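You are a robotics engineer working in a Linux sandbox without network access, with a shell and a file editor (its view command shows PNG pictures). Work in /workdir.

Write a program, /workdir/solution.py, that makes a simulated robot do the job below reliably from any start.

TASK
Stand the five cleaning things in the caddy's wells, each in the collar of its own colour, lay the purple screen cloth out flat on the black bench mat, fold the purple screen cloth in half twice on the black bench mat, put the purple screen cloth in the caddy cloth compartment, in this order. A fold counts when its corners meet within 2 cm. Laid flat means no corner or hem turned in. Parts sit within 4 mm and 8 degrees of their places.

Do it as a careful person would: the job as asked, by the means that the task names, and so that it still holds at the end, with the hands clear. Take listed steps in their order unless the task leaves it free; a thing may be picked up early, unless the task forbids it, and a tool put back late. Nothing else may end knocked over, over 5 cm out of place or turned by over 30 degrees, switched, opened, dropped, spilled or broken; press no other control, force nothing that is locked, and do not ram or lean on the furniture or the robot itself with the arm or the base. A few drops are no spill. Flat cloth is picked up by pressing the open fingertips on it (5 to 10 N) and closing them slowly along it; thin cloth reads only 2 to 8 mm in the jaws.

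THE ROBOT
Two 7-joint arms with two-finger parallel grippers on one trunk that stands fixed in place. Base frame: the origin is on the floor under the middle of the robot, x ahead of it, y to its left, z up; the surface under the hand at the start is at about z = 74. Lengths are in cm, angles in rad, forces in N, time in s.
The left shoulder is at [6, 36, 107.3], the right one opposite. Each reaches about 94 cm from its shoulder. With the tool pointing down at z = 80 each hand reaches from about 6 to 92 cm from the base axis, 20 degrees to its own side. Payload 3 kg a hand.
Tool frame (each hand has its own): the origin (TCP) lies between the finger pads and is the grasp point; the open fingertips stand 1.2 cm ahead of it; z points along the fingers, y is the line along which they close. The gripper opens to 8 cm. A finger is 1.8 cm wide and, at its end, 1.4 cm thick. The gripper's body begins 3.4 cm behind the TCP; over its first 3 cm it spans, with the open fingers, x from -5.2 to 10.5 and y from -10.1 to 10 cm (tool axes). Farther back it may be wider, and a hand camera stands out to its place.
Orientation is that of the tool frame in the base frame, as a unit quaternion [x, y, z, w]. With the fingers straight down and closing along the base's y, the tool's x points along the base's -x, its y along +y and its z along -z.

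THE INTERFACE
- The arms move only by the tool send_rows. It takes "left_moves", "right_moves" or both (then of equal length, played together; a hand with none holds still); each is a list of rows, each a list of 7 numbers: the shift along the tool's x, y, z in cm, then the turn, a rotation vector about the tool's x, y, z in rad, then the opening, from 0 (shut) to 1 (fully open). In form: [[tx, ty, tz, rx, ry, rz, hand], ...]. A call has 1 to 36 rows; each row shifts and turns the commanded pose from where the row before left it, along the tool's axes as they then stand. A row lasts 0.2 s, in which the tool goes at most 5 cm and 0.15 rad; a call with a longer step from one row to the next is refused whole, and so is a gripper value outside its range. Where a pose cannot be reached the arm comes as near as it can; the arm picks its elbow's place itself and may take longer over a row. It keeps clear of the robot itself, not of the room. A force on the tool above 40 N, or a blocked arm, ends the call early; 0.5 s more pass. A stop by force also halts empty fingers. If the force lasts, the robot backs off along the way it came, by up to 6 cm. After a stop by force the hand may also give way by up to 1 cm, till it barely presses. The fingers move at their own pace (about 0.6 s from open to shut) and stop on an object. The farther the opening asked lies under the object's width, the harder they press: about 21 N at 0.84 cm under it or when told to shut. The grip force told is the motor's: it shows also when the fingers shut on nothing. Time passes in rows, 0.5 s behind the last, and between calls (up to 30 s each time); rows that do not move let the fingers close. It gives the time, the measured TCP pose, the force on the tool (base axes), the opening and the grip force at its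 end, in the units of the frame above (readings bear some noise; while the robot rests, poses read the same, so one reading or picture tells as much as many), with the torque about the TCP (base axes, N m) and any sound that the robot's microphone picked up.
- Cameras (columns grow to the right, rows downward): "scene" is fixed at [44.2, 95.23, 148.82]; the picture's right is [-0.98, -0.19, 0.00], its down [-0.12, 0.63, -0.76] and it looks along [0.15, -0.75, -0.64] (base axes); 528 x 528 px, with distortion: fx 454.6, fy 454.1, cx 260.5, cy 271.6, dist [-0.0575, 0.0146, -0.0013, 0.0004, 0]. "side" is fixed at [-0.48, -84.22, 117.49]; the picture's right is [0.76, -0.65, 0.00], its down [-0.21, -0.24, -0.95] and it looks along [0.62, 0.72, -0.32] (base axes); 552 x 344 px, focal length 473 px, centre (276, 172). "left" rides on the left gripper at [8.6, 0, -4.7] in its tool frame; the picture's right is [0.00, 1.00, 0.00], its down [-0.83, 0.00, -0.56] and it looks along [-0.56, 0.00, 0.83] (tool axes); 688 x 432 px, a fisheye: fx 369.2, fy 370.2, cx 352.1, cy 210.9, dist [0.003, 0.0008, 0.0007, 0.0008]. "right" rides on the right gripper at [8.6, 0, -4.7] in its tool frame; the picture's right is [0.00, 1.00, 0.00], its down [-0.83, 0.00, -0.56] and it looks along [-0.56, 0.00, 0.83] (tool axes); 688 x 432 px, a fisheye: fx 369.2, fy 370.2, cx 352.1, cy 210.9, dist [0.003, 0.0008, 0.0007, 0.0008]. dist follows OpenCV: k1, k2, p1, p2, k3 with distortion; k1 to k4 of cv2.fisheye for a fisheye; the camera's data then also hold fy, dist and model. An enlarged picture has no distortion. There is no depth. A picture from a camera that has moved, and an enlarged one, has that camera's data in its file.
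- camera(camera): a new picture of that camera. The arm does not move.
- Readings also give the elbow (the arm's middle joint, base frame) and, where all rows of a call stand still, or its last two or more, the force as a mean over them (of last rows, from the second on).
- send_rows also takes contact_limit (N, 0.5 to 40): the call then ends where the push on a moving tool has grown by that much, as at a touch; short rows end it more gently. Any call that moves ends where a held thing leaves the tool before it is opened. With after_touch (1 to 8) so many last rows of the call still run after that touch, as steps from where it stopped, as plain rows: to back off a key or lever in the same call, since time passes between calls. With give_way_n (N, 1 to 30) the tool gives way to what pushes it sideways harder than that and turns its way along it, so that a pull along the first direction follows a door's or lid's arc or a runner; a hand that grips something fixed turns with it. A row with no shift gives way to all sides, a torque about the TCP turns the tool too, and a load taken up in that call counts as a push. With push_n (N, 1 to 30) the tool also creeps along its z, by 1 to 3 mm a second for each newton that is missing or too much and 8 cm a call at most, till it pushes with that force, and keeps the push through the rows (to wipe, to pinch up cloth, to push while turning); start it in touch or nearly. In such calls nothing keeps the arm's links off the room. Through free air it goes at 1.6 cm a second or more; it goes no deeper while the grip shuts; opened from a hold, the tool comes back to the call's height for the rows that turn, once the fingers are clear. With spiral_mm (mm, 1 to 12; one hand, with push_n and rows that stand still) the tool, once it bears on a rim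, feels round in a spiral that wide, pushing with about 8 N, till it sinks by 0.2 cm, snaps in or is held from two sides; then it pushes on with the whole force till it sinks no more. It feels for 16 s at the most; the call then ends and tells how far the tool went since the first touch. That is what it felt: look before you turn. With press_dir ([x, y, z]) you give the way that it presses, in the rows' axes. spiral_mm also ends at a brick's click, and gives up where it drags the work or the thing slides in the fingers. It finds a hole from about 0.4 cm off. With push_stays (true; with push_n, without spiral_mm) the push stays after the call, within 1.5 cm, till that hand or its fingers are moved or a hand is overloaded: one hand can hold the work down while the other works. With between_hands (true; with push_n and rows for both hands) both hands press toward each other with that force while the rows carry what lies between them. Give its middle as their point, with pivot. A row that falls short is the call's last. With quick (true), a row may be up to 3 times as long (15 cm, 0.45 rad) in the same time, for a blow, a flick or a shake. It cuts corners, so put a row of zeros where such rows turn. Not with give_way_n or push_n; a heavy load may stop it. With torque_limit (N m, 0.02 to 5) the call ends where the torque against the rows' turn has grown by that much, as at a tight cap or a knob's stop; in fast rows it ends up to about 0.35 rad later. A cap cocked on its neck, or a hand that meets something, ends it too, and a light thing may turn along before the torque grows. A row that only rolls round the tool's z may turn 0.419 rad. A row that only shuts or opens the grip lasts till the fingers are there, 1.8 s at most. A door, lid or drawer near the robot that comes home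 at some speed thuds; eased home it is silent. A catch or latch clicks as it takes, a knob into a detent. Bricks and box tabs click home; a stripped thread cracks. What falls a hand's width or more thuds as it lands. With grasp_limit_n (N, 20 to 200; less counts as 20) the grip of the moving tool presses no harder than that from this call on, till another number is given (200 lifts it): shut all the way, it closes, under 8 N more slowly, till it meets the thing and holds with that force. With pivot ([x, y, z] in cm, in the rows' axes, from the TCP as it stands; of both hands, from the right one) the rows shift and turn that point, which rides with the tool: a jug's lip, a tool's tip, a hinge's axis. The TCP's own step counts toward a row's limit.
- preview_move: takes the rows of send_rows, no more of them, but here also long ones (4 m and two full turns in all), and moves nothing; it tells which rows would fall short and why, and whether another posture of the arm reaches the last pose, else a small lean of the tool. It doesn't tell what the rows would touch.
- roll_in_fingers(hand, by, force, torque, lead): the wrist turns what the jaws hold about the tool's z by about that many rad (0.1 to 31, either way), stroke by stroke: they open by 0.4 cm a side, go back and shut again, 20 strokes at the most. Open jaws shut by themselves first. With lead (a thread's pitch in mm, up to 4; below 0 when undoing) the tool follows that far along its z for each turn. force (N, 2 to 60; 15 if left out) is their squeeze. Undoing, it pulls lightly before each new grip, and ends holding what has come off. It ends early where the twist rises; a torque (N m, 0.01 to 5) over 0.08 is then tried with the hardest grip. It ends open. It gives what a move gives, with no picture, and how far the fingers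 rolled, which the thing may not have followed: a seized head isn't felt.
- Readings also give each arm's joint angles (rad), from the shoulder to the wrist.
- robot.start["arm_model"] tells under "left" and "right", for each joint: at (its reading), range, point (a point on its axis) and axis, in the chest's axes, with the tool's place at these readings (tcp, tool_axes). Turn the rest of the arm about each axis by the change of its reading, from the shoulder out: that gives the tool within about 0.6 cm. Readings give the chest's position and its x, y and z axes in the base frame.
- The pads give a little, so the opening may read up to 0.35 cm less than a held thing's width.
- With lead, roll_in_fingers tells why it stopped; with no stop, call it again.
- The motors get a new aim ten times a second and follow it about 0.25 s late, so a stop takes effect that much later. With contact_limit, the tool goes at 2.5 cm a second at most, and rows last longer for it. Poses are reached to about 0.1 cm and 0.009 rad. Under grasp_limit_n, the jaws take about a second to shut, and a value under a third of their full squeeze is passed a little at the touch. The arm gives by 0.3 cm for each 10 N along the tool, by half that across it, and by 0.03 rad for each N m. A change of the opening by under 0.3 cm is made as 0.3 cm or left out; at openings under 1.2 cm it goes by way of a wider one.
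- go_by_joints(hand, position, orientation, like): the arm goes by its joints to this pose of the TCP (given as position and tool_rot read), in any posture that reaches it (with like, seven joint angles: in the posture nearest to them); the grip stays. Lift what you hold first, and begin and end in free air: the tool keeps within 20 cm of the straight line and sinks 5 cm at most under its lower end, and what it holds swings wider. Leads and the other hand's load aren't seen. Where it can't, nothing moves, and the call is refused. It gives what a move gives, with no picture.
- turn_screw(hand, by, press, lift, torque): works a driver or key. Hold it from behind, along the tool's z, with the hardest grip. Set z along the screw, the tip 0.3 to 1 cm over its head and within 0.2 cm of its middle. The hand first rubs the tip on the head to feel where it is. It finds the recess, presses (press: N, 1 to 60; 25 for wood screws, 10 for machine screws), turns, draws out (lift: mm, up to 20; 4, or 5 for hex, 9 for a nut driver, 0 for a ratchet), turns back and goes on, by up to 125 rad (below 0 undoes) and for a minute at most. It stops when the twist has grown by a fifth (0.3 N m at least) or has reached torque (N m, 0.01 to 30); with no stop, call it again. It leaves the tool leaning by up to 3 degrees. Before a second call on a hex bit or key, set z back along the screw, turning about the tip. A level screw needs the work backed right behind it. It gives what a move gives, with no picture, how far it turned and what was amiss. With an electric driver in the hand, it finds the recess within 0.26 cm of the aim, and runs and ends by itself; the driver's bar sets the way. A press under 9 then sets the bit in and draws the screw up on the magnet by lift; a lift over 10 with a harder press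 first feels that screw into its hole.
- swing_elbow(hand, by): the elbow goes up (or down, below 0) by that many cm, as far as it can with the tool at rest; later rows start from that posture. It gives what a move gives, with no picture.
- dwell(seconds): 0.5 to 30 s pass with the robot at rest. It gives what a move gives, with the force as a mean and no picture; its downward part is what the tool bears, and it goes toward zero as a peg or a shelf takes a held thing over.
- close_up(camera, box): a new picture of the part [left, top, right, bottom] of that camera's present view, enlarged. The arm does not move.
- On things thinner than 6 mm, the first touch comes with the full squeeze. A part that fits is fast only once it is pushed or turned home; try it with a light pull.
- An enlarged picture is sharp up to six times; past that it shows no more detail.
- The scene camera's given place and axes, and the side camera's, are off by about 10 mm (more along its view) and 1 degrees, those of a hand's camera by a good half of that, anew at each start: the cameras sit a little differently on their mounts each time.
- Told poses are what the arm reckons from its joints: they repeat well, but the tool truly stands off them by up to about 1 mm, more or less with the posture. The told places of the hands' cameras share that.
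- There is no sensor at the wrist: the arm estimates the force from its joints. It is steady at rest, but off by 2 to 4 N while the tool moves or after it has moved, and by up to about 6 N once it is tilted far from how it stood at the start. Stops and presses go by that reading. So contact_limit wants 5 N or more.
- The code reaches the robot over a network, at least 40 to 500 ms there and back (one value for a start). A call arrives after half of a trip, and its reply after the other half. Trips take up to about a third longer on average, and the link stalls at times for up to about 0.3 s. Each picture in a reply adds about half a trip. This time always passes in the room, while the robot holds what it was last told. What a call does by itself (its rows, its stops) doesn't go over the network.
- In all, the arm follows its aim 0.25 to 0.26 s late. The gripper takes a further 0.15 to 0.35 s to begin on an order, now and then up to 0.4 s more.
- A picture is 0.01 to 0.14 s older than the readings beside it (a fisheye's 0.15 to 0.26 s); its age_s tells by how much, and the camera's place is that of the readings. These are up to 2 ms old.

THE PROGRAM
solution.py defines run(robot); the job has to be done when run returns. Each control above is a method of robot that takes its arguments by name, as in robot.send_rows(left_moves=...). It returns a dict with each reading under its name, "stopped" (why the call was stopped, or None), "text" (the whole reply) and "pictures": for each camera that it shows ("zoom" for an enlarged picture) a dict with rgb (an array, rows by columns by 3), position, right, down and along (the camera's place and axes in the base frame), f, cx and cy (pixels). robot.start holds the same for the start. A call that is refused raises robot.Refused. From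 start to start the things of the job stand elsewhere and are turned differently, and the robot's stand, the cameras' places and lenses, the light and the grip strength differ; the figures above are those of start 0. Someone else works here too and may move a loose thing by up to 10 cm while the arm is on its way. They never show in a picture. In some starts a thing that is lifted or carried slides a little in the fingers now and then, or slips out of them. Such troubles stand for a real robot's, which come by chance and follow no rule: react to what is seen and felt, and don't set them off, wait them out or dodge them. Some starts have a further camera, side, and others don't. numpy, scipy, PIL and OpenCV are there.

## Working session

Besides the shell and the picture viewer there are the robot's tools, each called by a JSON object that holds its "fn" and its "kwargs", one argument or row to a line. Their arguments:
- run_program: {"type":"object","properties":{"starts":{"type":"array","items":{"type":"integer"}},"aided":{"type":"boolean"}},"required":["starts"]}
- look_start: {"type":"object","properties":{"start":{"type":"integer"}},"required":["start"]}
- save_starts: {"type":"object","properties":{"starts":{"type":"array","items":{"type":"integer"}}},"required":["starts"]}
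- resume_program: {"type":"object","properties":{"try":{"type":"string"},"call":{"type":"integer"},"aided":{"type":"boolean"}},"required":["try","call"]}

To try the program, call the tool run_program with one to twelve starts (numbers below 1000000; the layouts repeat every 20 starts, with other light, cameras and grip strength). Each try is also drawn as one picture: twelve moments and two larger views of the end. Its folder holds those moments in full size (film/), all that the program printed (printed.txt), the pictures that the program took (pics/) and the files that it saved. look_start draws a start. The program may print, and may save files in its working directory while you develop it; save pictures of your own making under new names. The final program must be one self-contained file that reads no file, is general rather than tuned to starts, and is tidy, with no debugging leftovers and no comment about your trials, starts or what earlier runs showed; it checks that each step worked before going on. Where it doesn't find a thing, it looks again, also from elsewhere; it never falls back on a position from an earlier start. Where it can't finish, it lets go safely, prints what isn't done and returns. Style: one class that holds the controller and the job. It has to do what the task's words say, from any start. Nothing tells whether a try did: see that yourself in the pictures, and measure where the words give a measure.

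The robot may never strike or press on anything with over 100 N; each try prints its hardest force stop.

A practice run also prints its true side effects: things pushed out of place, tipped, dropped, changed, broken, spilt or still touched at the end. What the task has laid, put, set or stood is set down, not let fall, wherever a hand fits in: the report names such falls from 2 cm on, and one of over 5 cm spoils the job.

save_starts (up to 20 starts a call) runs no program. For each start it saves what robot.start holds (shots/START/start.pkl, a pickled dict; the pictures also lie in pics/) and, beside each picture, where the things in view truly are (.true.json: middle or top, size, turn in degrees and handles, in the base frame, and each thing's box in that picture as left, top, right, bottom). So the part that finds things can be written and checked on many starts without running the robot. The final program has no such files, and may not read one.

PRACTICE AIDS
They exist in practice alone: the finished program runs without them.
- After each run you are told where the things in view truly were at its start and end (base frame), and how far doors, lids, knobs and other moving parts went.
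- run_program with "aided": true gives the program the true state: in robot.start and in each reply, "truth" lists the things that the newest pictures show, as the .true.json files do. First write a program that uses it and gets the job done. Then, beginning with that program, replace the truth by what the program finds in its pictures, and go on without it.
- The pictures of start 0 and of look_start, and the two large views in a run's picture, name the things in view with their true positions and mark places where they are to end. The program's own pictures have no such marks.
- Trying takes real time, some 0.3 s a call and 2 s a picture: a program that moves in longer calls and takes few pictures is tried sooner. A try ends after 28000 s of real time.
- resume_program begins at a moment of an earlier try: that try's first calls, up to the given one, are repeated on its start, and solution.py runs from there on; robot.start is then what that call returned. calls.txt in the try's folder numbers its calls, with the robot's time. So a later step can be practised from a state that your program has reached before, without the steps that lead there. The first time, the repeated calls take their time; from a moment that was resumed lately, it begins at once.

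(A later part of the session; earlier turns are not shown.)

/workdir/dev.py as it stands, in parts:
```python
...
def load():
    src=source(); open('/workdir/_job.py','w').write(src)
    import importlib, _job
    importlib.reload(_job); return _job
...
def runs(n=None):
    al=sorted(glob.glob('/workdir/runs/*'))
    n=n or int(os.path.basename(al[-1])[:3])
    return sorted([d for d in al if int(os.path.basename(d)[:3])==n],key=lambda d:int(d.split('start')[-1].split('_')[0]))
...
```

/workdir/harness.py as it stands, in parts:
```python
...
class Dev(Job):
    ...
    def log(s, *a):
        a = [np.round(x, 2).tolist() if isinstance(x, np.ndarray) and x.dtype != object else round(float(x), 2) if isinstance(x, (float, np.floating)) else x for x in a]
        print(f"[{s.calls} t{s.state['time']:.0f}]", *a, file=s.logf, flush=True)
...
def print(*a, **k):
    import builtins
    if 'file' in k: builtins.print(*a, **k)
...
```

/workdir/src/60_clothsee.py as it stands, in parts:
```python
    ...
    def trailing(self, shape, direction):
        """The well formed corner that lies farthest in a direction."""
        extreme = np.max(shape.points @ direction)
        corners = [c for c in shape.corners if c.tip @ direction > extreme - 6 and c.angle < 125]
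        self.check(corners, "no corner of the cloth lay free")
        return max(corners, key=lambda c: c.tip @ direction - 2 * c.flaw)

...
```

```bash
cd /workdir && cat tv2.py | head -40; python3 tv2.py 47 'trailing' 0,5,12 8 230 26
```

```text
# top-down maps of views just before log lines that match a regex: tv2.py RUN regex [starts] [max] [px] [half]
from dev import *
from tools import sheet
import re
J=load(); n=int(sys.argv[1]); rx=sys.argv[2]; A=sys.argv[3:]+['-']*4
mx=int(A[1]) if A[1]!='-' else 20; k=float(A[2]) if A[2]!='-' else 5; half=float(A[3]) if A[3]!='-' else 25
ims=[];lab=[]
for d in runs(n):
    st=d.split('start')[-1]
    if A[0]!='-' and st not in A[0].split(','): continue
    fs={int(re.match(r'v(\d+)',os.path.basename(f)).group(1)):f for f in glob.glob(d+'/v[0-9]*.pkl')}
    for l in open(d+'/log.txt'):
        if not re.search(rx,l) or len(ims)>=mx: continue
        c0=int(l[1:].split()[0]); f=fs[max(c for c in fs if c<=c0)]
        v=loadview(f); j=J.Job(Fake(0)); j.mount,j.mat,j.balance=v.mount,v.mat,v.balance
        sh=j.cloth_shape([v])
        if not sh: continue
        c=(sh.points.min(0)+sh.points.max(0))/2
        im,seen=j.from_above(v,v.rgb,c-half,c+half,1/k,74.1); im=np.ascontiguousarray(im[::-1,::-1])
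        m,_=j.from_above(v,j.coloured(v,J.PURPLE),c-half,c+half,1/k,74.1)
        m=np.percentile(im[...,2][m[::-1,::-1]>0],90); im=np.clip(im*(215/max(m,1)),0,255).astype(np.uint8)
        P=lambda p: tuple(int(round(a)) for a in ((c+half-np.array(p[:2]))*k-1)[::-1])
        for t in v.state.get('truth',[]):
            if 'purple' in t['name']:
                for p in t['own_corners']: cv2.circle(im,P(p),4,(0,255,0) if p[2]<75 else (255,255,0),1)
        mm=re.search(r'trailing \[([-\d.]+), ([-\d.]+)\]',l)
        if mm: cv2.drawMarker(im,P([float(mm.group(1)),float(mm.group(2))]),(255,0,0),0,8,1)
        ims.append(im); lab.append(f'{st} {c0}')
sheet(ims,max(1,min(len(ims),int(1500/(2*half*k)))),'v/a.png',1.0,lab)bash:  6757 Killed                     python3 tv2.py 47 'trailing' 0,5,12 8 230 26
```

View /workdir/v/a.png

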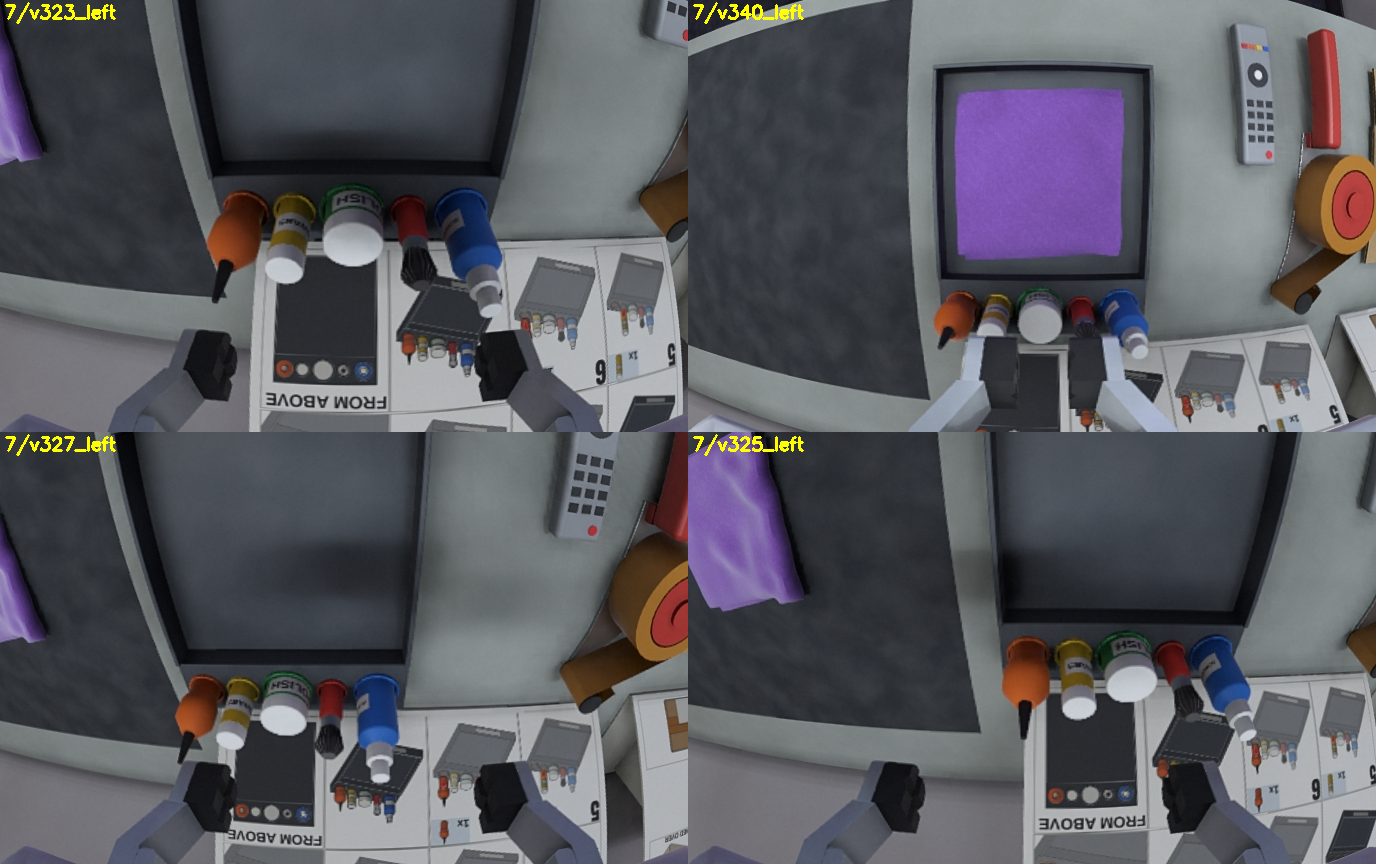

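```bash
cd /workdir; python3 tv2.py 47 'trailing' 5,12 24 5 25
```

```text
(no output)
```

View /workdir/v/a.png

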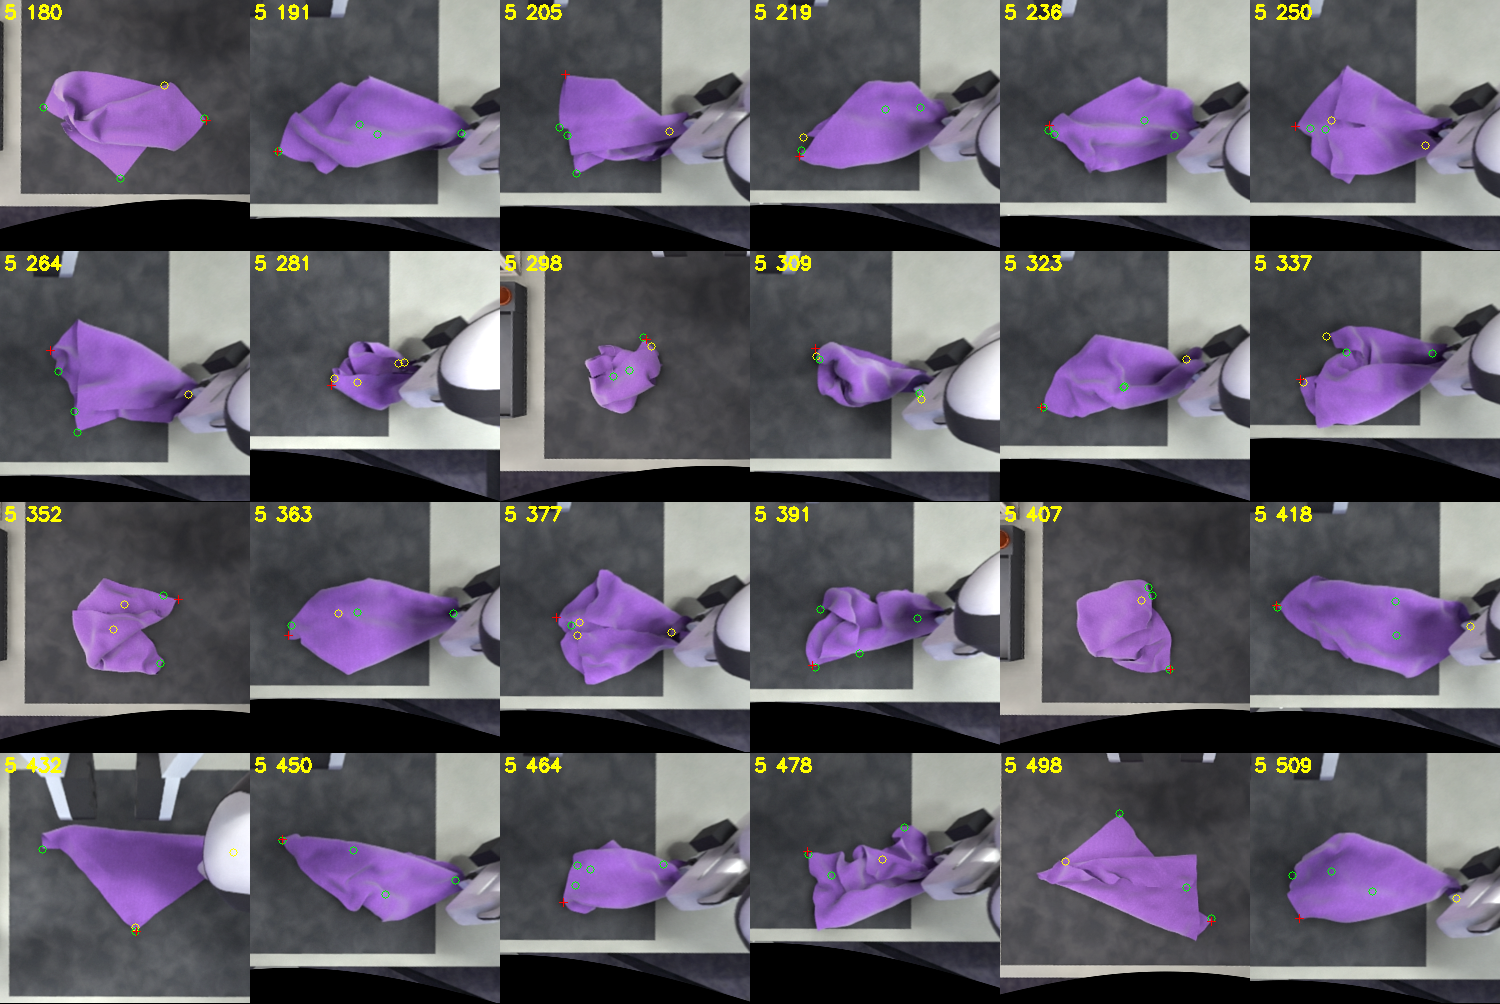

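```bash
cd /workdir && ls runs/047_start5/film/ | head -14; sed -n '190,206p' runs/047_start5/calls.txt | cut -c1-200; grep -h NOTE runs/047_*/log.txt | sed -E 's/^\[[^]]*\] //; s/[0-9.]+//g' | cut -c1-150 | sort | uniq -c | sort -rn | head
```

```text
00_0s.png
01_39s.png
02_89s.png
03_124s.png
04_185s.png
05_285s.png
06_410s.png
07_639s.png
08_757s.png
09_884s.png
10_1096s.png
11_1250s.png
190 337.6 s send_rows
191 337.6 s camera
192 339.7 s send_rows
193 341.5 s send_rows
194 345.1 s send_rows
195 347.9 s send_rows
196 348.0 s camera
197 349.9 s send_rows
198 351.7 s send_rows
199 352.7 s send_rows
200 360.9 s send_rows
201 362.6 s send_rows
202 370.4 s send_rows
203 372.0 s send_rows
204 375.6 s send_rows
205 375.9 s camera
206 377.8 s send_rows
```

```bash
cd /workdir && cat > t1.py <<'E'
import dev,re,glob,os,pickle,numpy as np
rows=[]
for d in dev.runs(47):
    prev=None
    for l in open(d+'/log.txt'):
        m=re.match(r'\[(\d+) t\d+\]\s+trailing.*dist ([\d.]+) err (\S+)',l)
        if 'TOSS' in l: prev='toss'
        if 'BOX' in l: prev='box'
        if not m: continue
        f=f'{d}/v{int(m[1]):03d}_left.pkl'
        if not os.path.exists(f): prev='T'; continue
        st=pickle.load(open(f,'rb'))['state']
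        if abs(st['right_position'][2]-77.5)>0.3 or st['right_position'][1]>-30: continue
        t=[x for x in st.get('truth',[]) if 'purple' in x['name']]
        if not t: continue
        dd=np.sort(np.linalg.norm(np.array(t[0]['own_corners'])-st['right_position'],axis=1))
        rows.append((prev,st['right_grip_width'],*dd.round(0),float(m[2]))); prev='kite'
for k in ('T','box','kite'):
    print(k); print('; '.join(f"w{r[1]:.2f} {r[2]:.0f},{r[3]:.0f},{r[4]:.0f},{r[5]:.0f}" for r in sorted(rows,key=lambda r:r[1]) if r[0]==k))
E
python3 t1.py
```

```text
T
w0.15 1,18,24,40; w0.15 4,20,22,25; w0.17 3,18,28,31; w0.18 6,14,23,29; w0.18 2,17,27,34; w0.18 4,17,19,33; w0.19 3,20,21,37; w0.20 3,16,18,37; w0.20 3,17,20,36; w0.20 2,17,27,35; w0.21 3,21,26,36; w0.21 3,16,20,34; w0.21 4,19,22,28; w0.21 1,15,23,34; w0.21 3,24,24,33; w0.21 3,15,17,38; w0.21 3,17,18,35; w0.21 3,16,22,35; w0.21 3,17,18,39; w0.21 3,19,20,37; w0.21 3,19,25,32; w0.22 9,14,23,32; w0.22 3,15,16,38; w0.22 3,26,28,32; w0.22 3,15,21,37; w0.22 3,18,19,37; w0.22 7,14,26,28; w0.22 3,17,22,37; w0.23 3,18,21,38; w0.23 3,13,14,37; w0.24 3,13,19,35; w0.25 4,11,24,28; w0.25 7,9,25,27; w0.25 3,17,22,35; w0.26 3,4,20,23; w0.26 3,17,25,35; w0.26 0,2,11,22; w0.27 3,19,23,32; w0.28 3,4,18,21; w0.31 3,3,20,20; w0.31 3,15,24,31; w0.32 3,20,21,34; w0.36 3,11,21,31; w0.39 2,3,20,20
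box
w0.13 2,27,27,32; w0.16 10,11,21,29; w0.19 3,19,25,38; w0.19 3,23,26,34; w0.20 3,23,23,34; w0.20 3,22,24,34; w0.20 3,12,21,33; w0.21 3,22,23,29; w0.21 3,17,20,35; w0.21 3,17,19,37; w0.21 4,11,19,22; w0.22 3,19,20,21; w0.22 4,19,21,29; w0.22 4,19,22,33; w0.23 1,3,11,15; w0.23 3,15,22,36; w0.24 3,8,23,26; w0.25 1,18,27,28; w0.27 9,16,21,29; w0.27 3,16,19,36; w0.29 3,17,24,31; w0.31 4,10,27,28; w1.28 3,14,19,29
kite
w0.12 2,18,26,37; w0.14 12,12,21,22; w0.16 1,27,29,31; w0.16 4,20,23,32; w0.17 2,22,24,25; w0.18 10,11,25,27; w0.18 5,21,21,28; w0.18 4,20,22,26; w0.18 8,13,22,27; w0.18 6,18,23,30; w0.18 4,21,23,35; w0.18 9,11,22,24; w0.18 5,18,19,33; w0.18 6,17,25,28; w0.18 3,17,21,33; w0.19 5,15,23,24; w0.19 3,18,23,34; w0.19 3,23,23,27; w0.19 3,23,25,29; w0.19 3,18,24,32; w0.20 3,11,20,28; w0.20 6,15,16,32; w0.20 4,15,20,31; w0.20 4,19,23,33; w0.20 3,23,24,25; w0.20 6,12,28,28; w0.20 2,23,24,26; w0.20 3,19,23,28; w0.20 3,21,21,23; w0.20 9,10,21,25; w0.20 5,16,22,27; w0.20 3,18,20,33; w0.20 4,14,17,30; w0.20 3,23,23,34; w0.21 3,23,24,26; w0.21 2,22,24,25; w0.21 3,22,24,40; w0.21 3,17,21,27; w0.21 7,12,18,26; w0.21 3,15,20,28; w0.21 4,15,15,31; w0.21 4,19,21,31; w0.21 3,17,18,36; w0.21 6,17,21,28; w0.21 3,20,28,33; w0.21 5,19,23,31; w0.21 3,23,23,34; w0.22 6,22,22,27; w0.22 3,20,21,25; w0.22 5,13,22,27; w0.22 4,9,23,31; w0.22 3,13,16,34; w0.22 10,11,16,25; w0.22 2,7,21,25; w0.22 3,19,20,28; w0.22 2,18,21,25; w0.22 7,17,20,24; w0.22 3,21,24,34; w0.22 3,17,22,31; w0.23 4,14,19,20; w0.23 4,21,22,25; w0.23 5,17,23,26; w0.23 7,15,20,30; w0.23 3,23,23,24; w0.24 2,21,23,25; w0.24 4,16,24,24; w0.24 3,20,23,32; w0.24 4,9,23,23; w0.24 4,16,23,27; w0.25 3,5,17,19; w0.26 7,13,17,19; w0.26 3,17,22,29; w0.27 3,6,20,30; w0.27 5,16,28,31; w0.27 3,13,14,30; w0.27 4,17,20,21; w0.27 5,13,15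,22; w0.27 3,17,25,30; w0.28 8,8,18,24; w0.29 4,9,22,28; w0.31 3,18,21,23; w0.32 3,18,22,31; w0.32 3,15,21,27; w0.34 3,13,15,19; w0.38 1,3,24,25
```

```bash
cd /workdir && for s in 2 3 4 6 13; do echo "== $s $(head -1 runs/047_start$s/log.txt)"; grep -A1 -E 'BOX [124]' runs/047_start$s/log.txt | grep -E 'BOX [124]|rel' | head -8 | sed -E 's/\[([0-9]+) t[0-9]+\]/\1/; s/, /,/g' | cut -c1-170; done; python3 tv2.py 47 'BOX [124]' 2,3,4,13 24 6.2 20
```

```text
== 2 [0 t0] RUCK 2.8 LEAN 15
327 BOX 1 at [61.8,0.1] size [32.1,32.6] fill 0.93 gaps [1.1,0.1,0.6,0.7] | open 0.97 top 75.0 d [29.0,31.1,31.2,31.2,42.0,44.6] z 74.1
334 BOX 1 at [61.7,-0.1] size [31.9,32.4] fill 0.94 gaps [1.0,0.1,0.6,0.7] | open 0.97 top 75.0 d [29.2,31.1,31.2,31.2,42.1,44.6] z 74.1
350 BOX 2 at [55.9,-0.1] size [16.5,32.6] fill 0.93 gaps [0.5,0.5,0.3,0.5] | open 0.51 top 75.0 d [1.0,1.7,29.5,30.5,31.2,32.2] z 74.2
377 BOX 4 at [58.1,-4.2] size [16.3,16.8] fill 0.93 gaps [0.3,0.1,0.2,0.5] | open 0.26 top 76.9 d [0.9,3.0,3.5,3.8,4.2,5.1] z 74.3
377    rel [[16.0,0.5],[15.1,0.7],[11.0,-0.5],[12.7,2.6]]
390 BOX 4 at [61.6,0.1] size [16.2,17.4] fill 0.92 gaps [0.2,0.8,0.4,1.1] | open 0.26 top 76.4 d [0.8,2.2,2.6,4.1,4.8,4.9] z 74.3
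390    rel [[16.0,0.6],[15.2,0.6],[11.5,-1.0],[14.5,2.7]]
399 BOX 4 at [61.7,-0.0] size [16.2,17.4] fill 0.92 gaps [0.2,0.9,0.4,1.2] | open 0.26 top 76.4 d [0.8,2.2,2.6,4.1,4.8,4.9] z 74.3
== 3 [0 t0] RUCK 2.0 LEAN 0
243 BOX 1 at [66.2,3.4] size [32.3,31.7] fill 0.96 gaps [0.6,0.5,0.4,0.1] | open 0.99 top 75.0 d [29.9,31.2,31.3,31.4,43.4,44.2] z 74.6
258 BOX 2 at [60.9,2.8] size [16.4,31.7] fill 0.96 gaps [0.3,0.5,0.2,0.2] | open 0.5 top 74.7 d [0.4,0.5,30.8,30.8,31.3,31.3] z 74.2
283 BOX 4 at [63.5,-2.7] size [16.2,16.9] fill 0.95 gaps [0.8,0.1,0.4,0.4] | open 0.26 top 76.9 d [0.8,1.0,1.8,2.2,2.3,2.4] z 74.4
283    rel [[13.4,1.0],[13.9,1.8],[15.5,1.1],[15.6,0.3]]
297 BOX 4 at [66.9,1.9] size [16.2,17.6] fill 0.94 gaps [0.8,1.1,1.2,0.4] | open 0.27 top 76.1 d [0.5,1.8,1.8,2.1,2.2,2.2] z 74.5
297    rel [[15.7,2.5],[13.8,1.5],[15.4,0.7],[15.5,0.3]]
302 BOX 4 at [66.9,1.9] size [16.2,17.6] fill 0.94 gaps [0.7,1.1,1.3,0.4] | open 0.27 top 76.1 d [0.5,1.8,1.8,2.1,2.2,2.2] z 74.5
302    rel [[15.7,2.6],[13.8,1.6],[15.5,0.8],[15.5,0.4]]
== 4 [0 t0] RUCK 2.4 LEAN 0
254 BOX 1 at [62.4,-0.1] size [32.8,31.7] fill 0.95 gaps [0.5,0.6,0.2,0.8] | open 0.97 top 75.6 d [29.7,30.0,30.5,31.7,41.9,44.2] z 75.6
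259 BOX 1 at [62.4,-0.1] size [32.8,31.6] fill 0.95 gaps [0.4,0.6,0.1,0.7] | open 0.97 top 75.5 d [29.9,30.2,30.5,31.7,42.2,44.2] z 75.5
275 BOX 2 at [56.1,-0.1] size [16.5,32.6] fill 0.94 gaps [0.5,0.7,0.1,0.4] | open 0.51 top 75.5 d [0.8,0.8,30.6,31.1,31.4,31.9] z 74.5
300 BOX 4 at [62.0,0.4] size [17.1,17.2] fill 0.9 gaps [1.6,1.7,0.8,0.5] | open 0.26 top 76.9 d [1.0,1.1,1.9,2.3,3.1,3.6] z 74.4
300    rel [[15.3,1.8],[15.2,0.9],[15.9,0.0],[16.8,3.5]]
313 BOX 4 at [64.7,5.6] size [17.1,17.5] fill 0.91 gaps [0.8,1.6,1.3,0.5] | open 0.27 top 76.3 d [1.1,1.1,1.9,2.1,3.1,3.5] z 74.5
313    rel [[15.4,2.0],[15.2,0.9],[16.1,0.2],[16.9,3.5]]
320 BOX 4 at [64.6,5.9] size [17.2,17.5] fill 0.91 gaps [0.7,1.7,1.4,0.6] | open 0.27 top 76.3 d [1.1,1.1,1.9,2.1,3.1,3.5] z 74.5
== 6 [0 t0] RUCK 2.0 LEAN 15
235 BOX 1 at [56.6,0.4] size [32.6,32.1] fill 0.97 gaps [0.6,0.3,0.4,0.1] | open 0.99 top 74.5 d [31.0,31.2,31.4,31.8,43.9,44.8] z 74.4
250 BOX 2 at [51.1,-0.0] size [16.4,32.1] fill 0.96 gaps [0.3,0.3,0.2,0.3] | open 0.5 top 74.6 d [0.1,0.5,31.1,31.2,31.5,31.6] z 74.2
277 BOX 4 at [57.0,-2.4] size [16.4,17.2] fill 0.92 gaps [1.0,0.1,0.3,0.3] | open 0.26 top 76.8 d [0.2,0.7,1.0,1.1,1.6,1.8] z 74.5
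277    rel [[14.9,1.1],[14.6,1.5],[15.7,0.4],[15.8,0.4]]
290 BOX 4 at [60.3,2.1] size [16.2,17.5] fill 0.94 gaps [1.3,1.1,1.4,0.3] | open 0.27 top 76.8 d [0.2,1.2,1.5,1.7,2.0,2.0] z 74.6
290    rel [[15.0,2.2],[14.2,1.3],[15.3,0.2],[15.4,0.2]]
303 BOX 4 at [60.2,2.1] size [16.2,17.5] fill 0.94 gaps [1.2,1.0,1.3,0.3] | open 0.27 top 76.8 d [0.2,1.2,1.5,1.7,2.0,2.0] z 74.6
303    rel [[15.1,2.2],[14.2,1.3],[15.3,0.3],[15.4,0.3]]
== 13 [0 t0] RUCK 2.4 LEAN 15
297 BOX 1 at [60.8,-5.7] size [32.3,32.0] fill 0.96 gaps [1.0,0.7,0.1,0.4] | open 0.99 top 75.0 d [30.4,30.5,31.4,31.7,43.1,44.5] z 74.1
304 BOX 1 at [60.9,-5.7] size [32.4,32.1] fill 0.96 gaps [0.9,0.6,0.2,0.5] | open 0.99 top 75.0 d [30.4,30.8,31.5,31.7,43.5,44.5] z 74.1
319 BOX 2 at [55.9,-3.1] size [16.5,32.4] fill 0.95 gaps [0.3,0.6,0.2,0.6] | open 0.51 top 75.0 d [0.8,1.2,30.5,31.1,31.7,32.3] z 74.2
345 BOX 4 at [60.4,-7.1] size [16.4,17.1] fill 0.94 gaps [0.2,0.2,1.1,0.4] | open 0.27 top 77.0 d [0.6,0.9,1.6,1.7,2.2,2.3] z 74.6
345    rel [[16.0,1.7],[16.0,2.3],[15.8,0.2],[14.9,0.4]]
358 BOX 4 at [64.4,-3.5] size [16.7,17.5] fill 0.93 gaps [0.5,0.8,1.0,0.6] | open 0.28 top 76.3 d [0.7,1.0,1.6,1.8,2.3,2.5] z 74.5
358    rel [[15.9,1.4],[15.9,2.1],[15.9,-0.2],[14.9,-0.1]]
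363 BOX 4 at [64.3,-3.5] size [16.6,17.4] fill 0.94 gaps [0.5,0.7,1.0,0.6] | open 0.28 top 76.3 d [0.7,1.0,1.6,1.8,2.3,2.5] z 74.5
```

View /workdir/v/a.png

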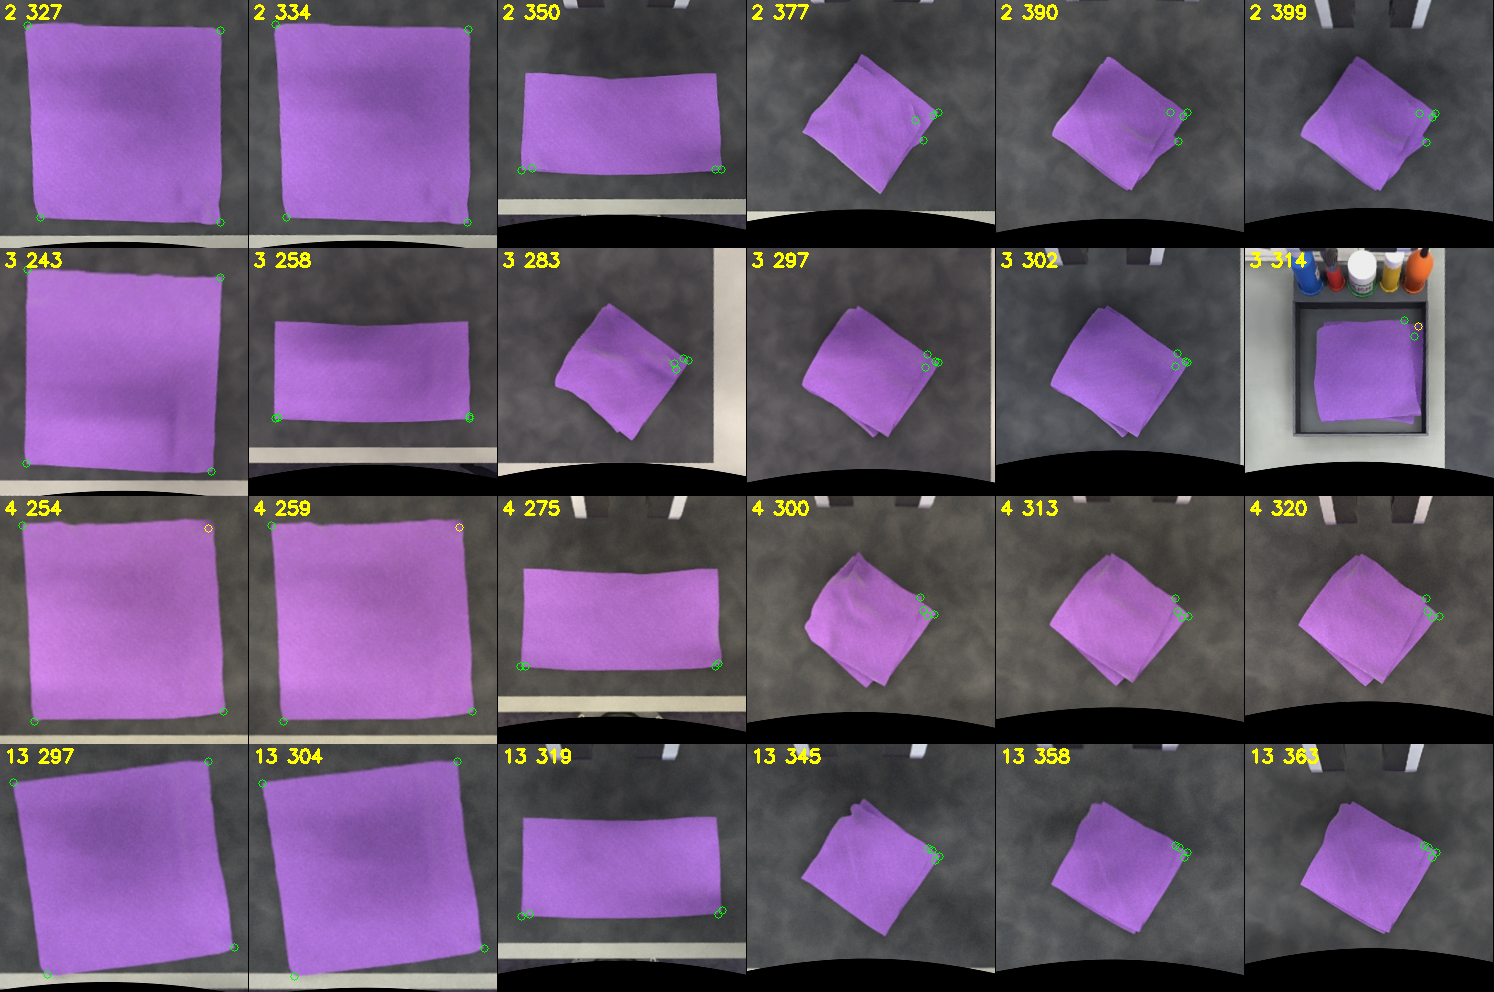

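```bash
cd /workdir && python3 tv2.py 47 'TROUBLE (no corner|no neigh|the cloth did not|the cloth was lost)' - 18 5 25; grep -h -B3 -A1 'on the way' runs/047_start9/log.txt | cut -c1-220; grep -h 'force on the tool' runs/047_start{3,8,9}/log.txt | cut -c1-80
```

```text
[214 t390] HOLD_ACROSS done
[217 t404]   stretch 39.16
[218 t408] STOP stopped in row 22 (left hand): the force on the tool passed its limit at 40 N (the readings are from after the stop); the commande
[218 t408] TROUBLE the cloth was lost on the way
[224 t419] BOX 0 at [71.4, -8.4] size [27.1, 30.3] fill 0.6 gaps [0.5, 1.3, 1.6, 17.3] | open 0.47 top 77.9 d [3.4, 24.1, 25.2, 25.6, 28.8, 36.3] z 74.1
[366 t900] STOP stopped in row 6 (right hand): the force on the tool passed its 
[451 t973] STOP stopped in row 2 (right hand): the force on the tool passed its 
[218 t408] STOP stopped in row 22 (left hand): the force on the tool passed its 
[361 t762] STOP stopped in row 11 (right hand): the force on the tool passed its
```

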